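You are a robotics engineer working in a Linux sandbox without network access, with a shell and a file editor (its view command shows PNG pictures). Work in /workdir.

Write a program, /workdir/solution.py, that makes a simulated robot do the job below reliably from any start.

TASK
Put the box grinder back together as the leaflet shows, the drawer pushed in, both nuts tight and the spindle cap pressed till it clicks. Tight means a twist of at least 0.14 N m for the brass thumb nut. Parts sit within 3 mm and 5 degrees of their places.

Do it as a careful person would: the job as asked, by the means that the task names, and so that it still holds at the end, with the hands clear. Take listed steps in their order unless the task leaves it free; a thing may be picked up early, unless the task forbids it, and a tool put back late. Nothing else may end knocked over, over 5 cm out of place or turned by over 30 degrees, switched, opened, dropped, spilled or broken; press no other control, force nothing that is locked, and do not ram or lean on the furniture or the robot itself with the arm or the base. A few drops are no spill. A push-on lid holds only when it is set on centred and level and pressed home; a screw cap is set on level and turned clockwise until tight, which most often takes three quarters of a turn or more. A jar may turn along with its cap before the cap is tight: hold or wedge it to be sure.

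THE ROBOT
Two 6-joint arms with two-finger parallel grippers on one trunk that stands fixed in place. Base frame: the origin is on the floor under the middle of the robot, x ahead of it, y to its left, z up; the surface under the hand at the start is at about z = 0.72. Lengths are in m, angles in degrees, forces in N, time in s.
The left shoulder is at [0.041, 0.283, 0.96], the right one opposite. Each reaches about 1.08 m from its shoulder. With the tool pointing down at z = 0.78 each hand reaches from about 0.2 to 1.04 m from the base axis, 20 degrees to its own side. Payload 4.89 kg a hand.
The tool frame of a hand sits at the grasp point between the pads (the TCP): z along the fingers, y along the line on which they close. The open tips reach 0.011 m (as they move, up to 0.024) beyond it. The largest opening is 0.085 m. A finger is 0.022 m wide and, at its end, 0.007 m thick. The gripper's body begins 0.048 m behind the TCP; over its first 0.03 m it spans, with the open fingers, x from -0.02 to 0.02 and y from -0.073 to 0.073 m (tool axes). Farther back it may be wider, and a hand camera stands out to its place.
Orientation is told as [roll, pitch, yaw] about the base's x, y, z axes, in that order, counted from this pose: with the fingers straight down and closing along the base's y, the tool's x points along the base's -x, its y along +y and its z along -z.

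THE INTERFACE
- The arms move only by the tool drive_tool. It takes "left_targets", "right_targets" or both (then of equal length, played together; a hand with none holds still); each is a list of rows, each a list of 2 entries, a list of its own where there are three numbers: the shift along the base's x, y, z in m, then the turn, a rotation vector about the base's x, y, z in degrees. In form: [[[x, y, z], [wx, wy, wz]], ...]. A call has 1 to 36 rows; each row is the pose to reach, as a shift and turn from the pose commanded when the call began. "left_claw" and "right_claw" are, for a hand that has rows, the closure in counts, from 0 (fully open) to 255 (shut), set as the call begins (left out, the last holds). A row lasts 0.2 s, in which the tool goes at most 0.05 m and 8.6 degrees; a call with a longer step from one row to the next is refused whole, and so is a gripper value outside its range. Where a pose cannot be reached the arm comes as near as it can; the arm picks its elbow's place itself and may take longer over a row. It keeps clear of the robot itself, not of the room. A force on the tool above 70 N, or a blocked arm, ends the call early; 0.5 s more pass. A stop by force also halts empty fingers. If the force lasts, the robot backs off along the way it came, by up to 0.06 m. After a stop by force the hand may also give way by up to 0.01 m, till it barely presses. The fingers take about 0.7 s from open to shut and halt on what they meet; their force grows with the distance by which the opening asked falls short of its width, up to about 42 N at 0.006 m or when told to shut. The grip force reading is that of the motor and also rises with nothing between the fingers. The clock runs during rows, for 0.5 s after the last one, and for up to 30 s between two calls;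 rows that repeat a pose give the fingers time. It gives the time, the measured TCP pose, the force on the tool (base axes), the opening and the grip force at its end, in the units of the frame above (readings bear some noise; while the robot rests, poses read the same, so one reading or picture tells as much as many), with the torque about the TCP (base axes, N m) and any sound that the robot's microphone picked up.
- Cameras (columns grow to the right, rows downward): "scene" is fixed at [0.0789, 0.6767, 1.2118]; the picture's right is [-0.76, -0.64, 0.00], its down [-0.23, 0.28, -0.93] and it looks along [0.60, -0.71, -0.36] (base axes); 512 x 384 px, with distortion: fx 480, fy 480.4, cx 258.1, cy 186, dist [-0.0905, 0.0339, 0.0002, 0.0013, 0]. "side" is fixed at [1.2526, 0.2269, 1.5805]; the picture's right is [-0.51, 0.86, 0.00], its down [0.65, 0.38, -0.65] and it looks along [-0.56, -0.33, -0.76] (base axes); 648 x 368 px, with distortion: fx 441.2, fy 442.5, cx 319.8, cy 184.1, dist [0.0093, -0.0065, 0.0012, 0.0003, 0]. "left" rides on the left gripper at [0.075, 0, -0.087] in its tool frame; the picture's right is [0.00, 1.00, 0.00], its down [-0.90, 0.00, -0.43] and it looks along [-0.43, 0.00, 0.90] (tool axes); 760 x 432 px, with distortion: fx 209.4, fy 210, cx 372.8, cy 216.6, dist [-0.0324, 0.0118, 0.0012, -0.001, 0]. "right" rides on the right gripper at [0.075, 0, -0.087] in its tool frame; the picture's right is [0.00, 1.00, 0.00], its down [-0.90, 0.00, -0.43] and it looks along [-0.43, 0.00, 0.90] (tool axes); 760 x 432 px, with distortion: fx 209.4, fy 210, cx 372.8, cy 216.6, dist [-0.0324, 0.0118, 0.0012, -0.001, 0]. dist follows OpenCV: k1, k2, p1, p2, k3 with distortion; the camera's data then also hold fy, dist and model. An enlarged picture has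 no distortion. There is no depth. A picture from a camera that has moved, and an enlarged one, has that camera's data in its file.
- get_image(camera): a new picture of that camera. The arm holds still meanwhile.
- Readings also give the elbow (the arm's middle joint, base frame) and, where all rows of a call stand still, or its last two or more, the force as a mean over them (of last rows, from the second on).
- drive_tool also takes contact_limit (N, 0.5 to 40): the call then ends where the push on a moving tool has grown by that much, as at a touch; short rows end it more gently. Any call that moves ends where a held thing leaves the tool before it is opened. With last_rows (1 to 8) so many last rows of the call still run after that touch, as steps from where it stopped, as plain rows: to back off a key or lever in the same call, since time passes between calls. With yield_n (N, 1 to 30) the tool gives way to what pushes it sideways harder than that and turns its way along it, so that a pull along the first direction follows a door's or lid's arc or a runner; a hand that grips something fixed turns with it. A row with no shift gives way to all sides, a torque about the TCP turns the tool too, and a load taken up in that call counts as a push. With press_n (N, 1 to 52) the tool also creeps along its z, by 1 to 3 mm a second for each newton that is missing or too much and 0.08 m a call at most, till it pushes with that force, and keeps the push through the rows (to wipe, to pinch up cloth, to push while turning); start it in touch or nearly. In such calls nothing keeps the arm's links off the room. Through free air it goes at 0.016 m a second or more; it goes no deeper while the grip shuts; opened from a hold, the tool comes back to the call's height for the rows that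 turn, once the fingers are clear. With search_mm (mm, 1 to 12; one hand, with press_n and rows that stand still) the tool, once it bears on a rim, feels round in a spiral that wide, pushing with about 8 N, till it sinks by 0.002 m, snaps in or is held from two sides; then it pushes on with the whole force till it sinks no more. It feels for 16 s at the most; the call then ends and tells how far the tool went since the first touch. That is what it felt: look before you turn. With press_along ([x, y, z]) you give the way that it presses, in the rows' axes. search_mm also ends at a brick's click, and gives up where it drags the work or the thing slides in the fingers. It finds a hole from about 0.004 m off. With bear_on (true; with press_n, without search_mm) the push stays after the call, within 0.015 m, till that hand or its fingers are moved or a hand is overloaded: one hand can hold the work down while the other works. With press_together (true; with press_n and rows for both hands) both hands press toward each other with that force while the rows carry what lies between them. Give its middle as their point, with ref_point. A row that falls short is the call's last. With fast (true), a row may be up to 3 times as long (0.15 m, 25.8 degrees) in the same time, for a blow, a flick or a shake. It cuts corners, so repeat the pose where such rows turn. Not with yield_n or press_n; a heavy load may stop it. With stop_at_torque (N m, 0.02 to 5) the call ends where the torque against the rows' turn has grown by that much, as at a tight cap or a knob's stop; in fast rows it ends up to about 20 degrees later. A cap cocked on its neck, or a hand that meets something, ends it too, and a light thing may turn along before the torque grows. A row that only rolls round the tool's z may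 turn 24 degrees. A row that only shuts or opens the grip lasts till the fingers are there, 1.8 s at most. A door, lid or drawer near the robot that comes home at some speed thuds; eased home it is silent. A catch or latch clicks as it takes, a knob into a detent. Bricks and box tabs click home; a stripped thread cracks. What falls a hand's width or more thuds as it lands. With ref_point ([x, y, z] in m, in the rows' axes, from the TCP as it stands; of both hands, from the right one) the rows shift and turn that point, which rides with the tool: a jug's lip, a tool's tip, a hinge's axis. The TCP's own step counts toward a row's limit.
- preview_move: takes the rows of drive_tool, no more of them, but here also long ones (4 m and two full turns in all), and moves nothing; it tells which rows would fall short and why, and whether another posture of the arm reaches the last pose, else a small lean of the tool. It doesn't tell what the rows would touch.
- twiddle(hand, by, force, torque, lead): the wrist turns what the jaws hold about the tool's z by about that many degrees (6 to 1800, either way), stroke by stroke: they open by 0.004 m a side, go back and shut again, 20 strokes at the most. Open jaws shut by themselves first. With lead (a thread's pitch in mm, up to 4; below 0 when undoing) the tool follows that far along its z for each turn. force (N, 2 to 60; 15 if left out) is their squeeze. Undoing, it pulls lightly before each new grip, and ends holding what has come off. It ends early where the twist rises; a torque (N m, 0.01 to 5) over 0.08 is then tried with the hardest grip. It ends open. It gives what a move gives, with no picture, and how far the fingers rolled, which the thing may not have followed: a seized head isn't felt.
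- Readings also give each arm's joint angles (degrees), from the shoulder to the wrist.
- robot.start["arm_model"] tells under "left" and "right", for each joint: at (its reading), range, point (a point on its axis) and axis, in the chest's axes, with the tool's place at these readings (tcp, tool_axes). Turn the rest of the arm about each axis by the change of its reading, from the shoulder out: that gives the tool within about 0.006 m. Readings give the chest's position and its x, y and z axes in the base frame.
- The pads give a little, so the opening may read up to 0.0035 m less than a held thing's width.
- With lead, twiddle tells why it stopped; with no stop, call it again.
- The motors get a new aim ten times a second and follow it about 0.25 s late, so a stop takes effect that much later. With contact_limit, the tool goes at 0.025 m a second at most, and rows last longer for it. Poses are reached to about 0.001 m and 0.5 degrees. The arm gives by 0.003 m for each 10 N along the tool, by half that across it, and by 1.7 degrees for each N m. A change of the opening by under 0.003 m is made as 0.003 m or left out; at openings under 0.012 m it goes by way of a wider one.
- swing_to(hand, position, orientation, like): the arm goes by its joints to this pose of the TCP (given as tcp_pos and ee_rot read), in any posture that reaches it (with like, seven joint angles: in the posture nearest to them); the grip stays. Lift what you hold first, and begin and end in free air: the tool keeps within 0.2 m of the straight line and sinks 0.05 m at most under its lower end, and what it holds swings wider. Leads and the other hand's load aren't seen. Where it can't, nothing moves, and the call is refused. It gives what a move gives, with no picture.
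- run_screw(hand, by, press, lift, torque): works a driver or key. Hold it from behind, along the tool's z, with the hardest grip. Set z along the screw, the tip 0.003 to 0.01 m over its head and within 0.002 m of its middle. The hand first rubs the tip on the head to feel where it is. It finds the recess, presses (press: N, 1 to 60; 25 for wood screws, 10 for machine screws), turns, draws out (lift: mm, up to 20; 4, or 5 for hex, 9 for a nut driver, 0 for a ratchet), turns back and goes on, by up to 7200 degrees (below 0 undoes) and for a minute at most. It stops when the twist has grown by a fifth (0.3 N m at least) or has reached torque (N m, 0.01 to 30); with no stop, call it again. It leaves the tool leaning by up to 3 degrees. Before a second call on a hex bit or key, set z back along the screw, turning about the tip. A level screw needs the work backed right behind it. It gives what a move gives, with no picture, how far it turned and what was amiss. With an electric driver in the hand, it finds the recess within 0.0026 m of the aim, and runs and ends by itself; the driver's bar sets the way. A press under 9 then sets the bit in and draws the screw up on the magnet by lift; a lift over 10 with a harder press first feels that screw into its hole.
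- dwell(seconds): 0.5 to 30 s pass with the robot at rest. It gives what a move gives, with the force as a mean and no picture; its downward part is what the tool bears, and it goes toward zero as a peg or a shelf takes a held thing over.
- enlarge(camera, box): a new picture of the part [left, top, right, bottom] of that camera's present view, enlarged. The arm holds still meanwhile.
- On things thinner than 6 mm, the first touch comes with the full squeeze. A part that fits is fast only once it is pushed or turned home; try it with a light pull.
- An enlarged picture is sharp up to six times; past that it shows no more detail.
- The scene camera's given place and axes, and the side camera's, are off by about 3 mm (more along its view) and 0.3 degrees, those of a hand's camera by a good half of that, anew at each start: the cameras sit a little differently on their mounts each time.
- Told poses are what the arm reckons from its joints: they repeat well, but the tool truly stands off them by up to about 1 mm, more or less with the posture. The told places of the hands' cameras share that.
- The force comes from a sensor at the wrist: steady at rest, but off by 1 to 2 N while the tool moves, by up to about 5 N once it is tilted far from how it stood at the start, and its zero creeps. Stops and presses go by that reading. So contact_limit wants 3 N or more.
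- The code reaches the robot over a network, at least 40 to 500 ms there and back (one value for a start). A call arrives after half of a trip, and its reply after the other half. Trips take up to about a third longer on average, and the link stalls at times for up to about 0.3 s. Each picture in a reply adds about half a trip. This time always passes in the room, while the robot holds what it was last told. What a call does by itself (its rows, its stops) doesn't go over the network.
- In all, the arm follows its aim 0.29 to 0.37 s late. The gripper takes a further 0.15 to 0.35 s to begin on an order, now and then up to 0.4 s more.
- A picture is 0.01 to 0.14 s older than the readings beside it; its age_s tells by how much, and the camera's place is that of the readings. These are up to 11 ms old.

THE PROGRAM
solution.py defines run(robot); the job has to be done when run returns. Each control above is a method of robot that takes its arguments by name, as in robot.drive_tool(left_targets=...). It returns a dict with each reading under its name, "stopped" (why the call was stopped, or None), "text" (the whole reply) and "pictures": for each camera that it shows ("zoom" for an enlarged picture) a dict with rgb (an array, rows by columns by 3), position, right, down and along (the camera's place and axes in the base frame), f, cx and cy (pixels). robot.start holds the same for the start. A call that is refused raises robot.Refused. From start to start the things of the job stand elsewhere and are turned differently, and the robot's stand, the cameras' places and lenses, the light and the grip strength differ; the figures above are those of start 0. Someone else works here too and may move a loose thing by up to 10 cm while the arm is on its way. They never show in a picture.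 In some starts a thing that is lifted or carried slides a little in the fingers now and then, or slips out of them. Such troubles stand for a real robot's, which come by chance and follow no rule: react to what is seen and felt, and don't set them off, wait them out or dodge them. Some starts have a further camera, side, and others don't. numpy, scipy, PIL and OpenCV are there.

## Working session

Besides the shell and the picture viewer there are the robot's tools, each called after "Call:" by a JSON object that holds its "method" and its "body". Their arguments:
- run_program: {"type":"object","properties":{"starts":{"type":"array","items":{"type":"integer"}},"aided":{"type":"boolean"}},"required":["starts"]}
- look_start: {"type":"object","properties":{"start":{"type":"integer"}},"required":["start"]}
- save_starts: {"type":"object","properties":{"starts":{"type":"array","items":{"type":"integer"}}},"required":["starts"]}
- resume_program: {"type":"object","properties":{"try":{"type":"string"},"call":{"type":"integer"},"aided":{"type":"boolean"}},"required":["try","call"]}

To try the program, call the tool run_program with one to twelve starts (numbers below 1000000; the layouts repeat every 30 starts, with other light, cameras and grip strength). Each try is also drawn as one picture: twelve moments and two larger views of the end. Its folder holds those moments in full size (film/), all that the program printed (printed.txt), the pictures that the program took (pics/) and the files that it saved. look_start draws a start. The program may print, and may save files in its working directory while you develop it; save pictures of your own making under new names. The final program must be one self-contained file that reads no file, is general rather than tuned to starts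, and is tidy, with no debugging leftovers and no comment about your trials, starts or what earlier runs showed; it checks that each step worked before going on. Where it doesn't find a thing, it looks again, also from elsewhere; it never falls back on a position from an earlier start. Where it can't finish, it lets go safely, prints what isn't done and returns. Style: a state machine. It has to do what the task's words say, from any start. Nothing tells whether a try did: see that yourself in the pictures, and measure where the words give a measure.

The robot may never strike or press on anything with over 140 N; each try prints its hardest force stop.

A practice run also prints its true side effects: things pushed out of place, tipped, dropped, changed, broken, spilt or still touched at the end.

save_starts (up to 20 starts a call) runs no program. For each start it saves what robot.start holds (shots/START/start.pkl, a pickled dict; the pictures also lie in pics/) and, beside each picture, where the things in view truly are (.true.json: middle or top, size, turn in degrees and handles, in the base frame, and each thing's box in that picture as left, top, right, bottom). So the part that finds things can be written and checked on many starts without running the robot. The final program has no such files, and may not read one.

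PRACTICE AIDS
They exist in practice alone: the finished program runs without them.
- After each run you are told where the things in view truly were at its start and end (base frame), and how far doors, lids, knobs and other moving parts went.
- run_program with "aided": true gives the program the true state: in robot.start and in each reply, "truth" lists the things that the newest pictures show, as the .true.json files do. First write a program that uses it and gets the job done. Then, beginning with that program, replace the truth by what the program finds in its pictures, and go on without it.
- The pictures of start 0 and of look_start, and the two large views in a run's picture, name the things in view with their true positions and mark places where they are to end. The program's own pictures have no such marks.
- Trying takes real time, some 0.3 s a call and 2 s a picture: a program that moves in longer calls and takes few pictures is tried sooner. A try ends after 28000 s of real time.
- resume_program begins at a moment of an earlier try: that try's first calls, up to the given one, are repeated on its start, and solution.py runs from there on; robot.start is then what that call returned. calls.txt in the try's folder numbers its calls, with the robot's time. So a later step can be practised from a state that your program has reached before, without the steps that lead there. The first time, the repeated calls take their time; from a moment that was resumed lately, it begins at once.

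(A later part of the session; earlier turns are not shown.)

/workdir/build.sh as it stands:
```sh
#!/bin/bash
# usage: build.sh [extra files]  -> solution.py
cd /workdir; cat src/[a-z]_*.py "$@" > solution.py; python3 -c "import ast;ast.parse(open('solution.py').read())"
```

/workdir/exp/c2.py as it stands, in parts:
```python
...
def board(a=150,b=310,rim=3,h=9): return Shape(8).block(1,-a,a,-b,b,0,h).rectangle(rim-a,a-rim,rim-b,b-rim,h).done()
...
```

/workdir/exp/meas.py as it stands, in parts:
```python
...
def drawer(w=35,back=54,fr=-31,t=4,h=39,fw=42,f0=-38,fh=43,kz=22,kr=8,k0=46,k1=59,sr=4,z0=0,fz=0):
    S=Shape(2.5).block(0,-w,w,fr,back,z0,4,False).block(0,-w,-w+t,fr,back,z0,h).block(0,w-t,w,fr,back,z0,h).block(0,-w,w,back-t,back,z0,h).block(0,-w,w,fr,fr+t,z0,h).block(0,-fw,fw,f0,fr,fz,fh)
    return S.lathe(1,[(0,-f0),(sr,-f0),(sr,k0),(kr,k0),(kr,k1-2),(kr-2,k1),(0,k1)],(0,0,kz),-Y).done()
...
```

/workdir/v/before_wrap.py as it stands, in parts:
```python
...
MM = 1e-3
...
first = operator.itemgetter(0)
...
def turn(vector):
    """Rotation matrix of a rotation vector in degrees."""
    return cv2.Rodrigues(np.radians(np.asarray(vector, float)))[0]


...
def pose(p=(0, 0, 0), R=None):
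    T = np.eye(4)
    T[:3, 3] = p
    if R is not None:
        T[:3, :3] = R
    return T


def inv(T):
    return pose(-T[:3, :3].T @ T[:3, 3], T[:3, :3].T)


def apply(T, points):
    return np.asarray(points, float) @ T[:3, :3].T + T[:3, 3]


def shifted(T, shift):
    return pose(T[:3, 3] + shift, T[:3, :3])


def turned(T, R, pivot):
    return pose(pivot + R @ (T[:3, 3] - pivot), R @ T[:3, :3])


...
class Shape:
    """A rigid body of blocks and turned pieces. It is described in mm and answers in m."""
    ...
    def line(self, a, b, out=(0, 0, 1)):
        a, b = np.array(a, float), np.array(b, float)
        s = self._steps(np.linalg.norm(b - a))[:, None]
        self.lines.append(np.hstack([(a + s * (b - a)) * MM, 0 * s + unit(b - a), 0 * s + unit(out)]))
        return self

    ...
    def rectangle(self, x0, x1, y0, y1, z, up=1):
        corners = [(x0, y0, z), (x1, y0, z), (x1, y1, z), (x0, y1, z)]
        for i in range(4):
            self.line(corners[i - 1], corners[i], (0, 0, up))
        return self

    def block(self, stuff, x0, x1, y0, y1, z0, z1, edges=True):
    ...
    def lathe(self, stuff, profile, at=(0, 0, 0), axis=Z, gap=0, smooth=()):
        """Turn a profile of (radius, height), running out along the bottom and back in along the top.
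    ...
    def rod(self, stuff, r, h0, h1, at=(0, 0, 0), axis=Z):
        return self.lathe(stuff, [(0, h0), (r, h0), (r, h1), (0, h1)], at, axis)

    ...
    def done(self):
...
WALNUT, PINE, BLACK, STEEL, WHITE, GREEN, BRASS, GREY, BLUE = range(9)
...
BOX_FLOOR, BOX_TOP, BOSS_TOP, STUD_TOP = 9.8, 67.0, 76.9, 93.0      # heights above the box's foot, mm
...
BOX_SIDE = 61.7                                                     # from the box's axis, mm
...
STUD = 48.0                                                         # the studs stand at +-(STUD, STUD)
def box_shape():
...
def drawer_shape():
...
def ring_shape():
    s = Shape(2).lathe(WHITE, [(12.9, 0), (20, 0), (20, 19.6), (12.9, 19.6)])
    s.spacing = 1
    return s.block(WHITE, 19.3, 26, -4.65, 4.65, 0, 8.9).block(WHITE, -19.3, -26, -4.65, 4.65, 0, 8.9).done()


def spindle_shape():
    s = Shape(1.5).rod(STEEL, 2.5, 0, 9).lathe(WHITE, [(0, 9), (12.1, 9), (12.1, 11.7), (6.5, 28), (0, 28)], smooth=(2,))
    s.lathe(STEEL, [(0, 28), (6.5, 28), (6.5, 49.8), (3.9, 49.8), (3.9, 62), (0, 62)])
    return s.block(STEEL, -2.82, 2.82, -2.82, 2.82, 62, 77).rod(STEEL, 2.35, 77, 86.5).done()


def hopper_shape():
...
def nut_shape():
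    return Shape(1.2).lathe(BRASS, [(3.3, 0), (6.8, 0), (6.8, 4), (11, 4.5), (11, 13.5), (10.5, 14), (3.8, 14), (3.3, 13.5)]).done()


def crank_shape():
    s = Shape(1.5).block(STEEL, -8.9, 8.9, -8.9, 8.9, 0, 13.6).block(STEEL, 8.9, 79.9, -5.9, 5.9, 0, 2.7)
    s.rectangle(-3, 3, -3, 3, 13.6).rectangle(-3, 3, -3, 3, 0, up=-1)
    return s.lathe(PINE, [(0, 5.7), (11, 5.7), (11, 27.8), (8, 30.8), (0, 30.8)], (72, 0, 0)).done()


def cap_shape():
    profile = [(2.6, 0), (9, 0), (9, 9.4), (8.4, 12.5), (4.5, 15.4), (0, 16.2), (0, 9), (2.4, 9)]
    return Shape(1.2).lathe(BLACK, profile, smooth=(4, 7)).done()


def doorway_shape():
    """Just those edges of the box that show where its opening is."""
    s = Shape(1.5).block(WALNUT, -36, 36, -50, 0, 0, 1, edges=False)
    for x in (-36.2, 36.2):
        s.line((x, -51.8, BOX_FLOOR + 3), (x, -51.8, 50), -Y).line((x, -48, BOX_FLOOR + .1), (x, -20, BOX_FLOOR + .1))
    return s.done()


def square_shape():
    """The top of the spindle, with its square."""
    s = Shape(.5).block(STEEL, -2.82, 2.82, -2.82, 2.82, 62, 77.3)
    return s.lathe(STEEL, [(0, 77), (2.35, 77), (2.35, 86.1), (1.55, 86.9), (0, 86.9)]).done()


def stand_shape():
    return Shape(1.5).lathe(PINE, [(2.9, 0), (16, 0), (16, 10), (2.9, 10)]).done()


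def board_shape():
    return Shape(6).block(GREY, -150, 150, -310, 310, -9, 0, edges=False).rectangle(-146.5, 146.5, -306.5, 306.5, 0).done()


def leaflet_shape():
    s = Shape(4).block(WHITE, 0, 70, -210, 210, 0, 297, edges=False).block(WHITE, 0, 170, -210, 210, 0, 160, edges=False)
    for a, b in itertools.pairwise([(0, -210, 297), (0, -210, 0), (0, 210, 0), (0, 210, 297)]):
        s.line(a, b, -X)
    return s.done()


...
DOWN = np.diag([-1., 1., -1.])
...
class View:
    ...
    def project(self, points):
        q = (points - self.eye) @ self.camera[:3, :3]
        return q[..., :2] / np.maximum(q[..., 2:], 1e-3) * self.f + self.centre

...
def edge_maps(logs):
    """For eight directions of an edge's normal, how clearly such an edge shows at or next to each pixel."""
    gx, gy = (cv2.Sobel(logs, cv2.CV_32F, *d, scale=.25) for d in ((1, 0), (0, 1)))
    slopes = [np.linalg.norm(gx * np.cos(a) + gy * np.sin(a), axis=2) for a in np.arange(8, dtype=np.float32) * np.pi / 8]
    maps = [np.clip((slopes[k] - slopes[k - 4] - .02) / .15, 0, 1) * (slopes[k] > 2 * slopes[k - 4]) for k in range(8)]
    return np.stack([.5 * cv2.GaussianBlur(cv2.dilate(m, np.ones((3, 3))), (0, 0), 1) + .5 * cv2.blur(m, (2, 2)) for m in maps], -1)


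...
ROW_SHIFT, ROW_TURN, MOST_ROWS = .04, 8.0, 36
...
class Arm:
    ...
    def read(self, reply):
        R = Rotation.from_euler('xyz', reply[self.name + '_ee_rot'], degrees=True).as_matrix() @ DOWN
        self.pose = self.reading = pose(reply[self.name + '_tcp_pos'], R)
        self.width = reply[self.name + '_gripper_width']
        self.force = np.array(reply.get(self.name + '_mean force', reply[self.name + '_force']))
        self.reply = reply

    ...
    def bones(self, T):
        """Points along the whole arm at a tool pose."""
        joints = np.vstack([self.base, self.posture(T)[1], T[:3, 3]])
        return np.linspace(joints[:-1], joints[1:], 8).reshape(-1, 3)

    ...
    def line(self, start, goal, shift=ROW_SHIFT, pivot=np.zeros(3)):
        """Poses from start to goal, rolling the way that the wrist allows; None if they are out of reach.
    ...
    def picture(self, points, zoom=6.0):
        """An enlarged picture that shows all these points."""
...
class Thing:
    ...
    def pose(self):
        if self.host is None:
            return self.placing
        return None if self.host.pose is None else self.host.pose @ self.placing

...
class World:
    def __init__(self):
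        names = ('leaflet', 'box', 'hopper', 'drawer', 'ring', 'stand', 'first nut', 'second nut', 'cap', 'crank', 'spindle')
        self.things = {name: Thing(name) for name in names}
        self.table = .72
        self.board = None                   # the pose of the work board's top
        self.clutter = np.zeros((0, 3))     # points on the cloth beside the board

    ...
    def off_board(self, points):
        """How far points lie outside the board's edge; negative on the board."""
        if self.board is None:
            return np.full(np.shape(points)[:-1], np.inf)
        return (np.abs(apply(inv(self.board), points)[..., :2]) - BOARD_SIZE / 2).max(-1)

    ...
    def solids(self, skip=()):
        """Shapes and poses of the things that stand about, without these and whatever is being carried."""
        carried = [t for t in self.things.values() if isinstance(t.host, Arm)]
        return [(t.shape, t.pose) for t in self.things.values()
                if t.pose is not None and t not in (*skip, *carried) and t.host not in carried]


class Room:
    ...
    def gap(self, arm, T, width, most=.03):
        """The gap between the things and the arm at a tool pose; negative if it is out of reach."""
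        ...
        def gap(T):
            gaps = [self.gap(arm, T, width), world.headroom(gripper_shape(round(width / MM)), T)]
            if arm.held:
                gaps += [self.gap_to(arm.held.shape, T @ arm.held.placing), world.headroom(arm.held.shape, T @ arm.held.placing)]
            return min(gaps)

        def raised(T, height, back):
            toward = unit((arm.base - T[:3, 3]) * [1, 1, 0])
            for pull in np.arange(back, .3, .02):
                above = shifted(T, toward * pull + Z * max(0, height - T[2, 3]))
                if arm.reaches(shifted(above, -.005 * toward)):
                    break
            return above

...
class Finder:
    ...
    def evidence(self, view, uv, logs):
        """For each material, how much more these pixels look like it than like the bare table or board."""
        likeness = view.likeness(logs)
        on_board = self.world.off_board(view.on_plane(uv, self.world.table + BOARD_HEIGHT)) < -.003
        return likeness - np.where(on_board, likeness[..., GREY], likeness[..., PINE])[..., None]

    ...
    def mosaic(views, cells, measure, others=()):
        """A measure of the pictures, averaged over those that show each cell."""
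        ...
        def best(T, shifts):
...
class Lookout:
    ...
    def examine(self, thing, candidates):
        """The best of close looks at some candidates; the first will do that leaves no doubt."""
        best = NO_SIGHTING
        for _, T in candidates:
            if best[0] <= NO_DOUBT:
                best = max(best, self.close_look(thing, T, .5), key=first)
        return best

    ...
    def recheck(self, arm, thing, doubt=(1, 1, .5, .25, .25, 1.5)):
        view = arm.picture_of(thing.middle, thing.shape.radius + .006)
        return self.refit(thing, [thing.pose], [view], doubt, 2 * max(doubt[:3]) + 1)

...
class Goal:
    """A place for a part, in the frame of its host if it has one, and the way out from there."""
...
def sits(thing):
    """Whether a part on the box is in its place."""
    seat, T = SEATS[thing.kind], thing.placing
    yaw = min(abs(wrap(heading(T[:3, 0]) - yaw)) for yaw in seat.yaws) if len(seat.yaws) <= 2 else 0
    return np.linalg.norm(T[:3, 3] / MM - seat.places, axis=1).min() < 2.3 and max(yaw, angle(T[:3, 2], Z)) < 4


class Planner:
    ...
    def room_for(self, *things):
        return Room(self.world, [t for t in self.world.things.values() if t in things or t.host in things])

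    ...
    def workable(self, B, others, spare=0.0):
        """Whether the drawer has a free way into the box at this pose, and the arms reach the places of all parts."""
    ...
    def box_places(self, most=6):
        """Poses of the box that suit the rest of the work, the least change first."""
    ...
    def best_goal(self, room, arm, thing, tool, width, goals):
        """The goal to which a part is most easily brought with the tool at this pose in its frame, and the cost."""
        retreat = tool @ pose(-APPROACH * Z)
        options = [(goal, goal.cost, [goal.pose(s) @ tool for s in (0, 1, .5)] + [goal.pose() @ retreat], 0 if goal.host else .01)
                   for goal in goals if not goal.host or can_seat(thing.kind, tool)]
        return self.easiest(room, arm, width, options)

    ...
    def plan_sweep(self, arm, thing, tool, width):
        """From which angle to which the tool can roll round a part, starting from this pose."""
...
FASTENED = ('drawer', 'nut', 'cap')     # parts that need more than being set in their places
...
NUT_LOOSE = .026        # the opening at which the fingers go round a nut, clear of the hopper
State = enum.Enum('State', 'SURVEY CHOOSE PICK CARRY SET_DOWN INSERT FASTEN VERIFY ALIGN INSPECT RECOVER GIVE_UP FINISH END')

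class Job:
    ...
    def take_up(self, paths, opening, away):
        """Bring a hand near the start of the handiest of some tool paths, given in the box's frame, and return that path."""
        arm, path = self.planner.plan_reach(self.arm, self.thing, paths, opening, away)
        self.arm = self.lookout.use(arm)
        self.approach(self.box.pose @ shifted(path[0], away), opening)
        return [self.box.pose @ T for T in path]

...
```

```bash
cd /workdir && p(){ sed -n "$2" src/$1_*.py; echo ---; }; p a 200,205p; p a 229,235p; p b 114,121p; p b 161,167p; p d 188,192p; p e 165,171p; p f 44,50p; p g 40,45p; p g 72,75p; p g 90,96p; p g 168,172p; p h 58,63p; p h 105,113p; p h 193,198p; p h 239,243p
```

```text
        """Points all over the surface, a few mm apart."""
        step = max(2 * MM, self.radius / 16)
        lo, hi = self.hull.min(0), self.hull.max(0)
        grid = np.stack(np.meshgrid(*[np.linspace(a, b, int((b - a) / step) + 2) for a, b in zip(lo, hi)]), -1).reshape(-1, 3)
        grid = grid[np.abs(self.distance(grid)) < step / 2]
        d = self.distance(grid)
---
                for sign in (-1, 1):
                    t = np.where(flat, (h0 - oh) / wh, (sign * root - b) / a)
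                    r = np.sqrt(np.abs(oo + 2 * ow * t + ww * t * t))
                    s = np.where(flat, (r - r0) / (r1 - r0), (oh + wh * t - h0) / (h1 - h0))
                    hit = (t > 0) & (s >= 0) & (s <= 1) & ((gap == 1) | (np.abs(o[..., 0] + way[..., 0] * t) <= gap * r))
                    best = np.where(hit, np.minimum(best, t), best)
                found.append(best)
---


SHAPES = dict(doorway=doorway_shape(), square=square_shape(), stand=stand_shape(), board=board_shape(), leaflet=leaflet_shape(),
              box=box_shape(), drawer=drawer_shape(), ring=ring_shape(), spindle=spindle_shape(),
              hopper=hopper_shape(), nut=nut_shape(), crank=crank_shape(), cap=cap_shape())

# the ways in which a part can lie: its direction that points up, and after how many degrees of turning it looks the same
RESTS = dict(box=[(Z, 180)], drawer=[(Z, 360)], hopper=[(Z, 180)], stand=[(Z, 0)],
---
    for k in (-1, 1):
        s.block(BLACK, -10, 10, (h + 1) * k, (h + 6) * k, t - 36, t - 4, edges=False)
        for a, b in (((11, 6.77, -36), (11, 6.77, -6)), ((11, 1.66, -36), (11, 1.66, -6)), ((11, 2.1, -37.05), (11, 6.3, -37.05)),
                     ((11, 2.2, -2.87), (11, 6.3, -2.87)), ((-11, .15, -36), (-11, .15, -7)), ((-5, .15, .53), (5, .15, .53)),
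                     ((-11, .2, -36.95), (-11, 1.6, -36.95))):
            s.line(*((np.array([a, b]) + [-.35, h, t]) * [1, k, 1]), X)
    return s.done()
---
    def calibrate(self):
        """Learn from a picture of the open fingers how the camera really sits."""
        tip, side = tip_reach(OPEN), OPEN / 2 + .012
        view = self.picture(apply(self.pose, [[.011, side, tip + .005], [.011, -side, tip - .055], [.011, side, tip - .055]]))
        view.solids = []
---
        ends = [(T, gap(T)) for T in (start, goal)]
        far = np.hypot(*(goal - start)[:2, 3]) > .1 and not arm.held
        heights = [h for h in (0, .06, .09, .12, .15, .18, .22, .26, .32) if h > .14 or not far]
        for room, back, height in itertools.product(((.018, False), (.008, False), (.008, True)), (0, .06, .15), heights):
            stations = [start, raised(start, world.table + height, back), raised(goal, world.table + height, back), goal]
            legs = [arm.line(a, b) for a, b in itertools.pairwise(stations) if not np.allclose(a, b, atol=1e-5)]
            if not all(legs):
---
        best = []
        for yaw in range(-45, 46, 2):
            q = (kernel_cells @ turn(yaw * Z))[..., :2]
            out = (np.abs(q) - np.array(size) / 2).max(-1)
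            kernel = 1. * (out < 0) * (out > -.04) - 1. * (out > 0) * (out < .03) * (q[..., 0] < (size[0] / 2 if open_behind else 1))
            match = cv2.filter2D(found, -1, (kernel / np.abs(kernel).sum()).astype(np.float32), borderType=cv2.BORDER_CONSTANT)
            best.append((match.max(), yaw, cells.reshape(-1, 3)[match.argmax()]))
---
        for row, (x, pitch) in enumerate([(.6, 0), (.76, 0), (.91, -12)]):
            for ys in columns[::(-1) ** row]:
                paths = [next(filter(None, (arm.line(arm.aim, pose((x + dx - back, y + dy, 1.04), turn(pitch * Y) @ DOWN))
                                            for back in np.arange(0, .3, .02)))) for arm, y in zip(self.arms, ys)]
                n = max(map(len, paths)) + 1
                reply = self.robot.drive_tool(**{arm.name + '_targets': arm.rows((path + path[-1:] * n)[:n])
---
        for thing in missing:
            if thing.pose is None and thing.kind != 'stand':
                thing.pose = self.examine(thing, self.finder.candidates(thing, views, world.board[:3, 3], .56, 12)[:4])[1]
        return [thing.name for thing in missing if thing.pose is None and thing.kind != 'stand']
---
            for pitch, yaw in attitudes:
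                R = turn((.6 * arm.bearing(point) + yaw) * Z) @ turn(pitch * Y) @ DOWN
                ray = R.T @ (point - eye)
                T = pose(eye - R @ arm.mount[:3, 3], R)
                if radius / distance - .56 < ray[0] / ray[2] < .3 and abs(ray[1]) < .75 * ray[2] and room.gap(arm, T, arm.width) > .022:
                    if room.route(arm, T, arm.width) is not None:
                        travel(self.world, arm, T)
---
            box.pose, face = T, apply(T, np.array([0, -82 if drawer.host is box else -62, 25]) * MM)
            view = self.view_from(self.use(self.nearest_arm(box.middle)), face, .06, Z - .85 * T[:3, 1], [box, drawer])
            sign, others = ((drawer.shape, drawer.pose), [drawer]) if drawer.host is box else ((SHAPES['doorway'], T), [])
            support = edge_support(*sign, view, self.world.solids(others)) if view else []
            shown.append(np.mean(support) if len(support) > 20 else .45)
---
    """The poses of the tool in a part's frame at which it can pinch the part, the handiest first."""
    holds = []
    for grip in GRIPS[kind]:
        leans = (0, 10, -10, 20, -20) if kind in ('box', 'drawer', 'hopper') else np.arange(-180, 180, 7.5 if kind == 'spindle' else 15)
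        for spin, lean, side, share in itertools.product(grip.spins, leans, (0, 4, -4), (1, .6, .2)):
            R = turn(spin * Z) @ turn(lean * Y) @ DOWN
---
        """The poses in which a part may be let go on the box."""
        seat, box = SEATS[thing.kind], self.world['box']
        if thing.kind == 'drawer':
            return [Goal(box, pose(MM * (seat.places[0] - out * seat.way)), MM * ((out - seat.lead) * seat.way + 4 * Z), (out - 36) / 3)
                    for out in range(36, 47, 2)]
        if thing.kind in ('crank', 'cap'):
            under, top = (self.world['spindle'].placing, .08) if thing.kind == 'crank' else (self.world['crank'].placing, .014)
            place = [*apply(under, top * Z)[:2], seat.places[0][2] * MM]
            return [Goal(box, pose(place, turn(yaw * Z)), seat.lead * MM * Z, abs(yaw) / 90 * (thing.kind == 'crank'))
---

    def choices(self, thing):
        """Lists of goals for a thing, the best first: its own places; then, for a new grip, a roomy spot where it stands upright,
        or lies with its top toward the robot, or leans so far that it topples the right way, or lies as it is."""
        if thing.kind == 'box':
            yield self.box_places()
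---
        """The goal to which a part is most easily brought with the tool at this pose in its frame, and the cost."""
        retreat = tool @ pose(-APPROACH * Z)
        options = [(goal, goal.cost, [goal.pose(s) @ tool for s in (0, 1, .5)] + [goal.pose() @ retreat], 0 if goal.host else .01)
                   for goal in goals if not goal.host or can_seat(thing.kind, tool)]
        return self.easiest(room, arm, width, options)
---
```

```bash
cd /workdir && rm -rf src_038 && cp -r src src_038 && cat > v/rewrap.txt <<'E'
@a 203
        ticks = [np.linspace(a, b, int((b - a) / step) + 2) for a, b in zip(lo, hi)]
        grid = np.stack(np.meshgrid(*ticks), -1).reshape(-1, 3)
@a 233
                    in_wall = (gap == 1) | (np.abs(o[..., 0] + way[..., 0] * t) <= gap * r)
                    hit = (t > 0) & (s >= 0) & (s <= 1) & in_wall
@b 23
    s.block(WALNUT, -36.3, 36.3, 36, 51.7, BOX_FLOOR, 57, edges=False)
    s.line((-51.7, 51.7, BOX_FLOOR), (51.7, 51.7, BOX_FLOOR))
@b 32
        s.lathe(STEEL, [(0, BOSS_TOP), (3, BOSS_TOP), (3, STUD_TOP - 1), (0, STUD_TOP)],
                (k * STUD, k * STUD, 0), smooth=(2,))
@b 48
    knob = [(0, 38.7), (4, 38.7), (4, 46.4), (7.9, 46.4), (7.9, 56), (6, 57.8), (0, 57.8)]
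    return s.lathe(WALNUT, knob, (0, 0, 23.5), -Y).done()
@b 58
    s = Shape(1.5).rod(STEEL, 2.5, 0, 9)
    s.lathe(WHITE, [(0, 9), (12.1, 9), (12.1, 11.7), (6.5, 28), (0, 28)], smooth=(2,))
@b 73
    profile = [(3.3, 0), (6.8, 0), (6.8, 4), (11, 4.5), (11, 13.5), (10.5, 14), (3.8, 14), (3.3, 13.5)]
    return Shape(1.2).lathe(BRASS, profile).done()
@b 106
    s = Shape(6).block(GREY, -150, 150, -310, 310, -9, 0, edges=False)
    return s.rectangle(-146.5, 146.5, -306.5, 306.5, 0).done()
@b 110
    s = Shape(4).block(WHITE, 0, 70, -210, 210, 0, 297, edges=False)
    s.block(WHITE, 0, 170, -210, 210, 0, 160, edges=False)
@b 116
SHAPES = dict(doorway=doorway_shape(), square=square_shape(), stand=stand_shape(), board=board_shape(),
@b 117
              leaflet=leaflet_shape(), box=box_shape(), drawer=drawer_shape(), ring=ring_shape(),
@b 118
              spindle=spindle_shape(), hopper=hopper_shape(), nut=nut_shape(), crank=crank_shape(), cap=cap_shape())
@b 120
# the ways in which a part can lie: its direction that points up, and after how many degrees it looks the same
@b 152
        s.block(BLACK, -38, 38, -38, 38, -205, -100, edges=False)
        s.block(BLACK, -56, -30, -20, 20, -140, -84, edges=False)
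@b 163
        for a, b in (((11, 6.77, -36), (11, 6.77, -6)), ((11, 1.66, -36), (11, 1.66, -6)),
@b 164
                     ((11, 2.1, -37.05), (11, 6.3, -37.05)), ((11, 2.2, -2.87), (11, 6.3, -2.87)),
                     ((-11, .15, -36), (-11, .15, -7)), ((-5, .15, .53), (5, .15, .53)),
@c 67
        pieces = [(np.array(list(itertools.product(*block.T))), T)
                  for shape, T in self.solids for block in shape.blocks]
@c 130
            moved = [view.project(points + 1e-2 * MM * e) - uv for e in (X, Y, Z)]
            slope = np.stack([(m * normals).sum(1) / 1e-2 for m in moved], 1)
@d 31
        self.neighbour = self.bones(self.parking) * [1, -1, 1]      # the other arm, parked while this one works
@d 147
        pivot = self.held.placing[:3, 3] if self.held else np.zeros(3)
        path = self.line(self.aim, goal, min(ROW_SHIFT, speed * .2), pivot)
@d 191
        corners = [[.011, side, tip + .005], [.011, -side, tip - .055], [.011, side, tip - .055]]
        view = self.picture(apply(self.pose, corners))
@e 42
        names = ('leaflet', 'box', 'hopper', 'drawer', 'ring', 'stand',
                 'first nut', 'second nut', 'cap', 'crank', 'spindle')
@e 67
        return (B is not None and point[2] > B[2, 3] + BOX_TOP * MM
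                and np.abs(apply(inv(B), point)[:2]).max() < BOX_SIDE * MM)
@e 168
        rooms = ((.018, False), (.008, False), (.008, True))
        for room, back, height in itertools.product(rooms, (0, .06, .15), heights):
@e 169
            level = world.table + height
            stations = [start, raised(start, level, back), raised(goal, level, back), goal]
@f 6
SEED_STUFF = dict(box=WALNUT, hopper=GREEN, drawer=PINE, ring=WHITE, spindle=WHITE,
                  stand=PINE, nut=BRASS, cap=BLACK, crank=PINE)
@f 7
EDGE_LEANS = dict(drawer=(9,), ring=(12, 24), nut=(12, 24), cap=(12, 24))       # when half on the board, degrees
@f 48
            border = (out > 0) & (out < .03) & (q[..., 0] < (size[0] / 2 if open_behind else 1))
            kernel = 1. * (out < 0) * (out > -.04) - border
@f 86
        """Places where something of the thing's size shows, by its colour or its corners, on the box or beside it."""
@f 100
        hiding = [] if perched else world.solids([thing])
        found = self.mosaic(views, cells, measure, hiding) * (world.off_board(cells) < .22)
@f 103
        highest = found == cv2.dilate(found, np.ones((int(4 * size) | 1,) * 2))
        peaks = np.argwhere(highest & (found > max(.02, .3 * found.max())))
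@f 116
            tables.append((view, uv[0, 0], zoom,
                           (edge_maps(logs) - .3) * inside, self.evidence(view, uv, logs) * inside))
@f 125
                    uv = (view.project(at + shifts[:, None]) - corner) / zoom
                    uv = np.clip(uv + .5, 0, len(table) - 1).astype(int)
@f 205
        swung = (turned(thing.pose, turn(a * pads[:3, 1]), pads[:3, 3]) for a in range(-42, 43, 3))
        return max((best(T, shifts) for T in swung), key=first)[1]
@g 8
# the share of a thing's edges that has to show
SEEN = collections.defaultdict(lambda: .56, box=.62, hopper=.8, ring=.72, cap=.5)
@g 42
                R = turn(pitch * Y) @ DOWN
                paths = [next(filter(None, (arm.line(arm.aim, pose((x + dx - back, y + dy, 1.04), R))
@g 74
                candidates = self.finder.candidates(thing, views, world.board[:3, 3], .56, 12)
                thing.pose = self.examine(thing, candidates[:4])[1]
@g 85
        stances = itertools.product((1, 1.25, 1.6), (0, .25, .5, .9, -.25))
        for scale, back in sorted(stances, key=lambda e: e[0] + abs(e[1])):
@g 94
                in_frame = radius / distance - .56 < ray[0] / ray[2] < .3 and abs(ray[1]) < .75 * ray[2]
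                if in_frame and room.gap(arm, T, arm.width) > .022:
@g 101
        """Two level directions about square to this one, the hand's side first. They differ from look to look."""
@g 112
        """Look closely for a thing, within some share of its size from a pose. Gives its spare merit and its pose."""
@g 170
            sign, others = (SHAPES['doorway'], T), []
            if drawer.host is box:
                sign, others = (drawer.shape, drawer.pose), [drawer]
@g 224
        guesses = [spindle.pose @ pose(1.3 * MM * way, turn(yaw * Z))
                   for yaw in range(0, 90, 15) for way in (0 * X, X, Y, -X, -Y)]
@g 237
        """Take over the pose that suits the pictures best, from some guesses; tells whether the thing shows there."""
@g 273
            rolled = [turned(T, turn(a * T[:3, 2]), pads[:3, 3])
                      for T in (thing.pose, best[1]) for a in range(-30, 31, 3)]
@h 21
LOOKS_ALIKE = dict(box=360, drawer=360, ring=180, spindle=15, hopper=180, nut=15, crank=360, cap=15)  # after this turn
@h 61
        leans = np.arange(-180, 180, 7.5 if kind == 'spindle' else 15)
        if kind in ('box', 'drawer', 'hopper'):
            leans = (0, 10, -10, 20, -20)
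@h 108
            return [Goal(box, pose(MM * (seat.places[0] - out * seat.way)),
                         MM * ((out - seat.lead) * seat.way + 4 * Z), (out - 36) / 3)
@h 111
            under, top = (self.world['spindle'], .08) if thing.kind == 'crank' else (self.world['crank'], .014)
@h 112
            place = [*apply(under.placing, top * Z)[:2], seat.places[0][2] * MM]
@h 166
        """Whether the box stands badly for the work, can still be taken by its collar, and has a better place."""
@h 171
        others = self.room_for(box, self.world['drawer']).points[:, :2]
        return not self.workable(box.pose, others) and bool(self.box_places())
@h 187
            beyond = np.maximum(np.abs((others - B[:2, 3]) @ B[:2, :2]) - BOX_SIDE * MM, 0)
            beside = np.linalg.norm(beyond, axis=1).min()
@h 195
        """Lists of goals for a thing, the best first: its own places; then, for a new grip, a roomy spot where it
@h 196
        stands upright, lies with its top toward the robot, leans so that it topples the right way, or lies as it is."""
@h 241
        options = [(goal, goal.cost, [goal.pose(s) @ tool for s in (0, 1, .5)] + [goal.pose() @ retreat],
                    0 if goal.host else .01)
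@h 287
            allowed = [g for g in goals if may_seat or not g.host]
            goal = self.best_goal(room, arm, thing, inv(thing.placing), arm.width, allowed)[1]
@i 9
RING_NUDGE = MM * np.array([-.4, .3, 0])      # from where the hand's camera sees the collar's bore to it, tool frame
@i 12
State = enum.Enum('State', 'SURVEY CHOOSE PICK CARRY SET_DOWN INSERT FASTEN VERIFY ALIGN INSPECT '
                           'RECOVER GIVE_UP FINISH END')
@i 138
        plain = (thing.kind not in FASTENED and lookout.recheck(arm, self.box) and lookout.recheck(arm, thing)
                 and sits(thing))
@i 231
        """Lower the held part into its seat. Where it bears on a rim, try it to all sides, then feel for the way in."""
@i 260
        tools = [[touch @ pose(R=turn(yaw * Z) @ DOWN)] for yaw in (90, 270)]
        tool, = self.take_up(tools, 0, MM * np.array([0, -out - 12, 50]))
@i 282
        lowest = shifted(nut.pose, (home - nut.placing[2, 3]) * Z) @ hold.tool
        start, end = self.planner.plan_sweep(arm, nut, lowest, NUT_LOOSE)
@i 319
        angles = np.linspace(0, swing, int(abs(swing) / 5) + 2)
        arcs = [[turned(tool, turn(a * Z), hub) for a in angles] for tool in tools]
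@i 353
        """Bring a hand near the start of the handiest of some tool paths in the box's frame, and return that path."""
E
python - <<'E'
import glob,re
rep={}
for blk in re.split(r'(?m)^@',open('v/rewrap.txt').read())[1:]:
    h,b=blk.split('\n',1); k,n=h.split(); rep[k,int(n)]=b.rstrip('\n')
for f in sorted(glob.glob('src/[a-z]_*.py')):
    L=open(f).read().split('\n')
    open(f,'w').write('\n'.join(rep.get((f[4],i),l) for i,l in enumerate(L,1)))
E
python exp/wrap.py w | grep MANUAL; ./build.sh; awk 'length>120' solution.py; wc -l solution.py
python - <<'E'
# new local names must not collide with names already used in the same function
import ast
def fn(p):
    d={}
    def go(n,pre):
        for c in n.body:
            if isinstance(c,ast.ClassDef): go(c,c.name+'.')
            if isinstance(c,ast.FunctionDef): d[pre+c.name]=c
    go(ast.parse(open(p).read()),''); return d
a,b=fn('/workdir/v/before_wrap.py'),fn('/workdir/solution.py')
import collections
for k in b:
    if ast.dump(a[k])!=ast.dump(b[k]):
        st=lambda f:collections.Counter(n.id for n in ast.walk(f) if isinstance(n,ast.Name) and isinstance(n.ctx,ast.Store))
        al=lambda f:{n.id for n in ast.walk(f) if isinstance(n,ast.Name)}|{n.arg for n in ast.walk(f) if isinstance(n,ast.arg)}
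        new=st(b[k])-st(a[k])
        print(k,list(new),'COLLIDE',[n for n in new if n in al(a[k])])
E
```

```text
2290 solution.py
Shape.skin ['ticks'] COLLIDE []
Shape.cast ['in_wall'] COLLIDE []
box_shape [] COLLIDE []
drawer_shape ['knob'] COLLIDE []
spindle_shape [] COLLIDE []
nut_shape ['profile'] COLLIDE []
board_shape ['s'] COLLIDE []
leaflet_shape [] COLLIDE []
gripper_shape [] COLLIDE []
fit ['moved', 'm'] COLLIDE []
Arm.move ['pivot'] COLLIDE []
Arm.calibrate ['corners'] COLLIDE []
Room.route ['rooms', 'level'] COLLIDE []
Finder.sheet ['border'] COLLIDE []
Finder.seeds ['hiding', 'highest'] COLLIDE []
Finder.matcher ['uv'] COLLIDE ['uv']
Finder.slid ['swung', 'T'] COLLIDE []
Lookout.sweep ['R'] COLLIDE []
Lookout.survey ['candidates'] COLLIDE []
Lookout.view_from ['stances', 'in_frame'] COLLIDE []
Lookout.either_side [] COLLIDE []
Lookout.close_look [] COLLIDE []
Lookout.find_doorway ['sign', 'others'] COLLIDE ['sign', 'others']
Lookout.refit [] COLLIDE []
holds_of ['leans'] COLLIDE ['leans']
Planner.seats [] COLLIDE []
Planner.box_should_move ['others'] COLLIDE []
Planner.box_places ['beyond'] COLLIDE []
Planner.choices [] COLLIDE []
Planner.plan_place ['allowed'] COLLIDE []
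Job.sink_in [] COLLIDE []
Job.push_drawer ['tools'] COLLIDE []
Job.tighten_nut ['lowest'] COLLIDE []
Job.lead_crank ['angles'] COLLIDE []
Job.take_up [] COLLIDE []
```

```bash
cd /workdir && python - <<'E'
import numpy as np
A,B={},{}
exec(open('v/before_wrap.py').read(),A); exec(open('solution.py').read(),B)
for k in A['SHAPES']:
    a,b=A['SHAPES'][k],B['SHAPES'][k]
    ok=np.allclose(a.hull,b.hull) and len(a.lines)==len(b.lines) and len(a.blocks)==len(b.blocks)
    try: ok&=np.allclose(a.skin,b.skin)
    except Exception as e: print('skin',k,type(e))
    if k in A['GRIPS']: ok&=all(np.allclose(x.tool,y.tool) for x,y in zip(A['holds_of'](k),B['holds_of'](k),strict=True))
    print(k,ok,end='; ')
E
md5sum solution.py; rm -rf src_038; cp -r src src_038; cp solution.py v/sol_038.py
```

```text
doorway True; square True; stand True; board True; leaflet True; box True; drawer True; ring True; spindle True; hopper True; nut True; crank True; cap True; 3efb637f347d0c72a63b93279dfccd65  solution.py
```

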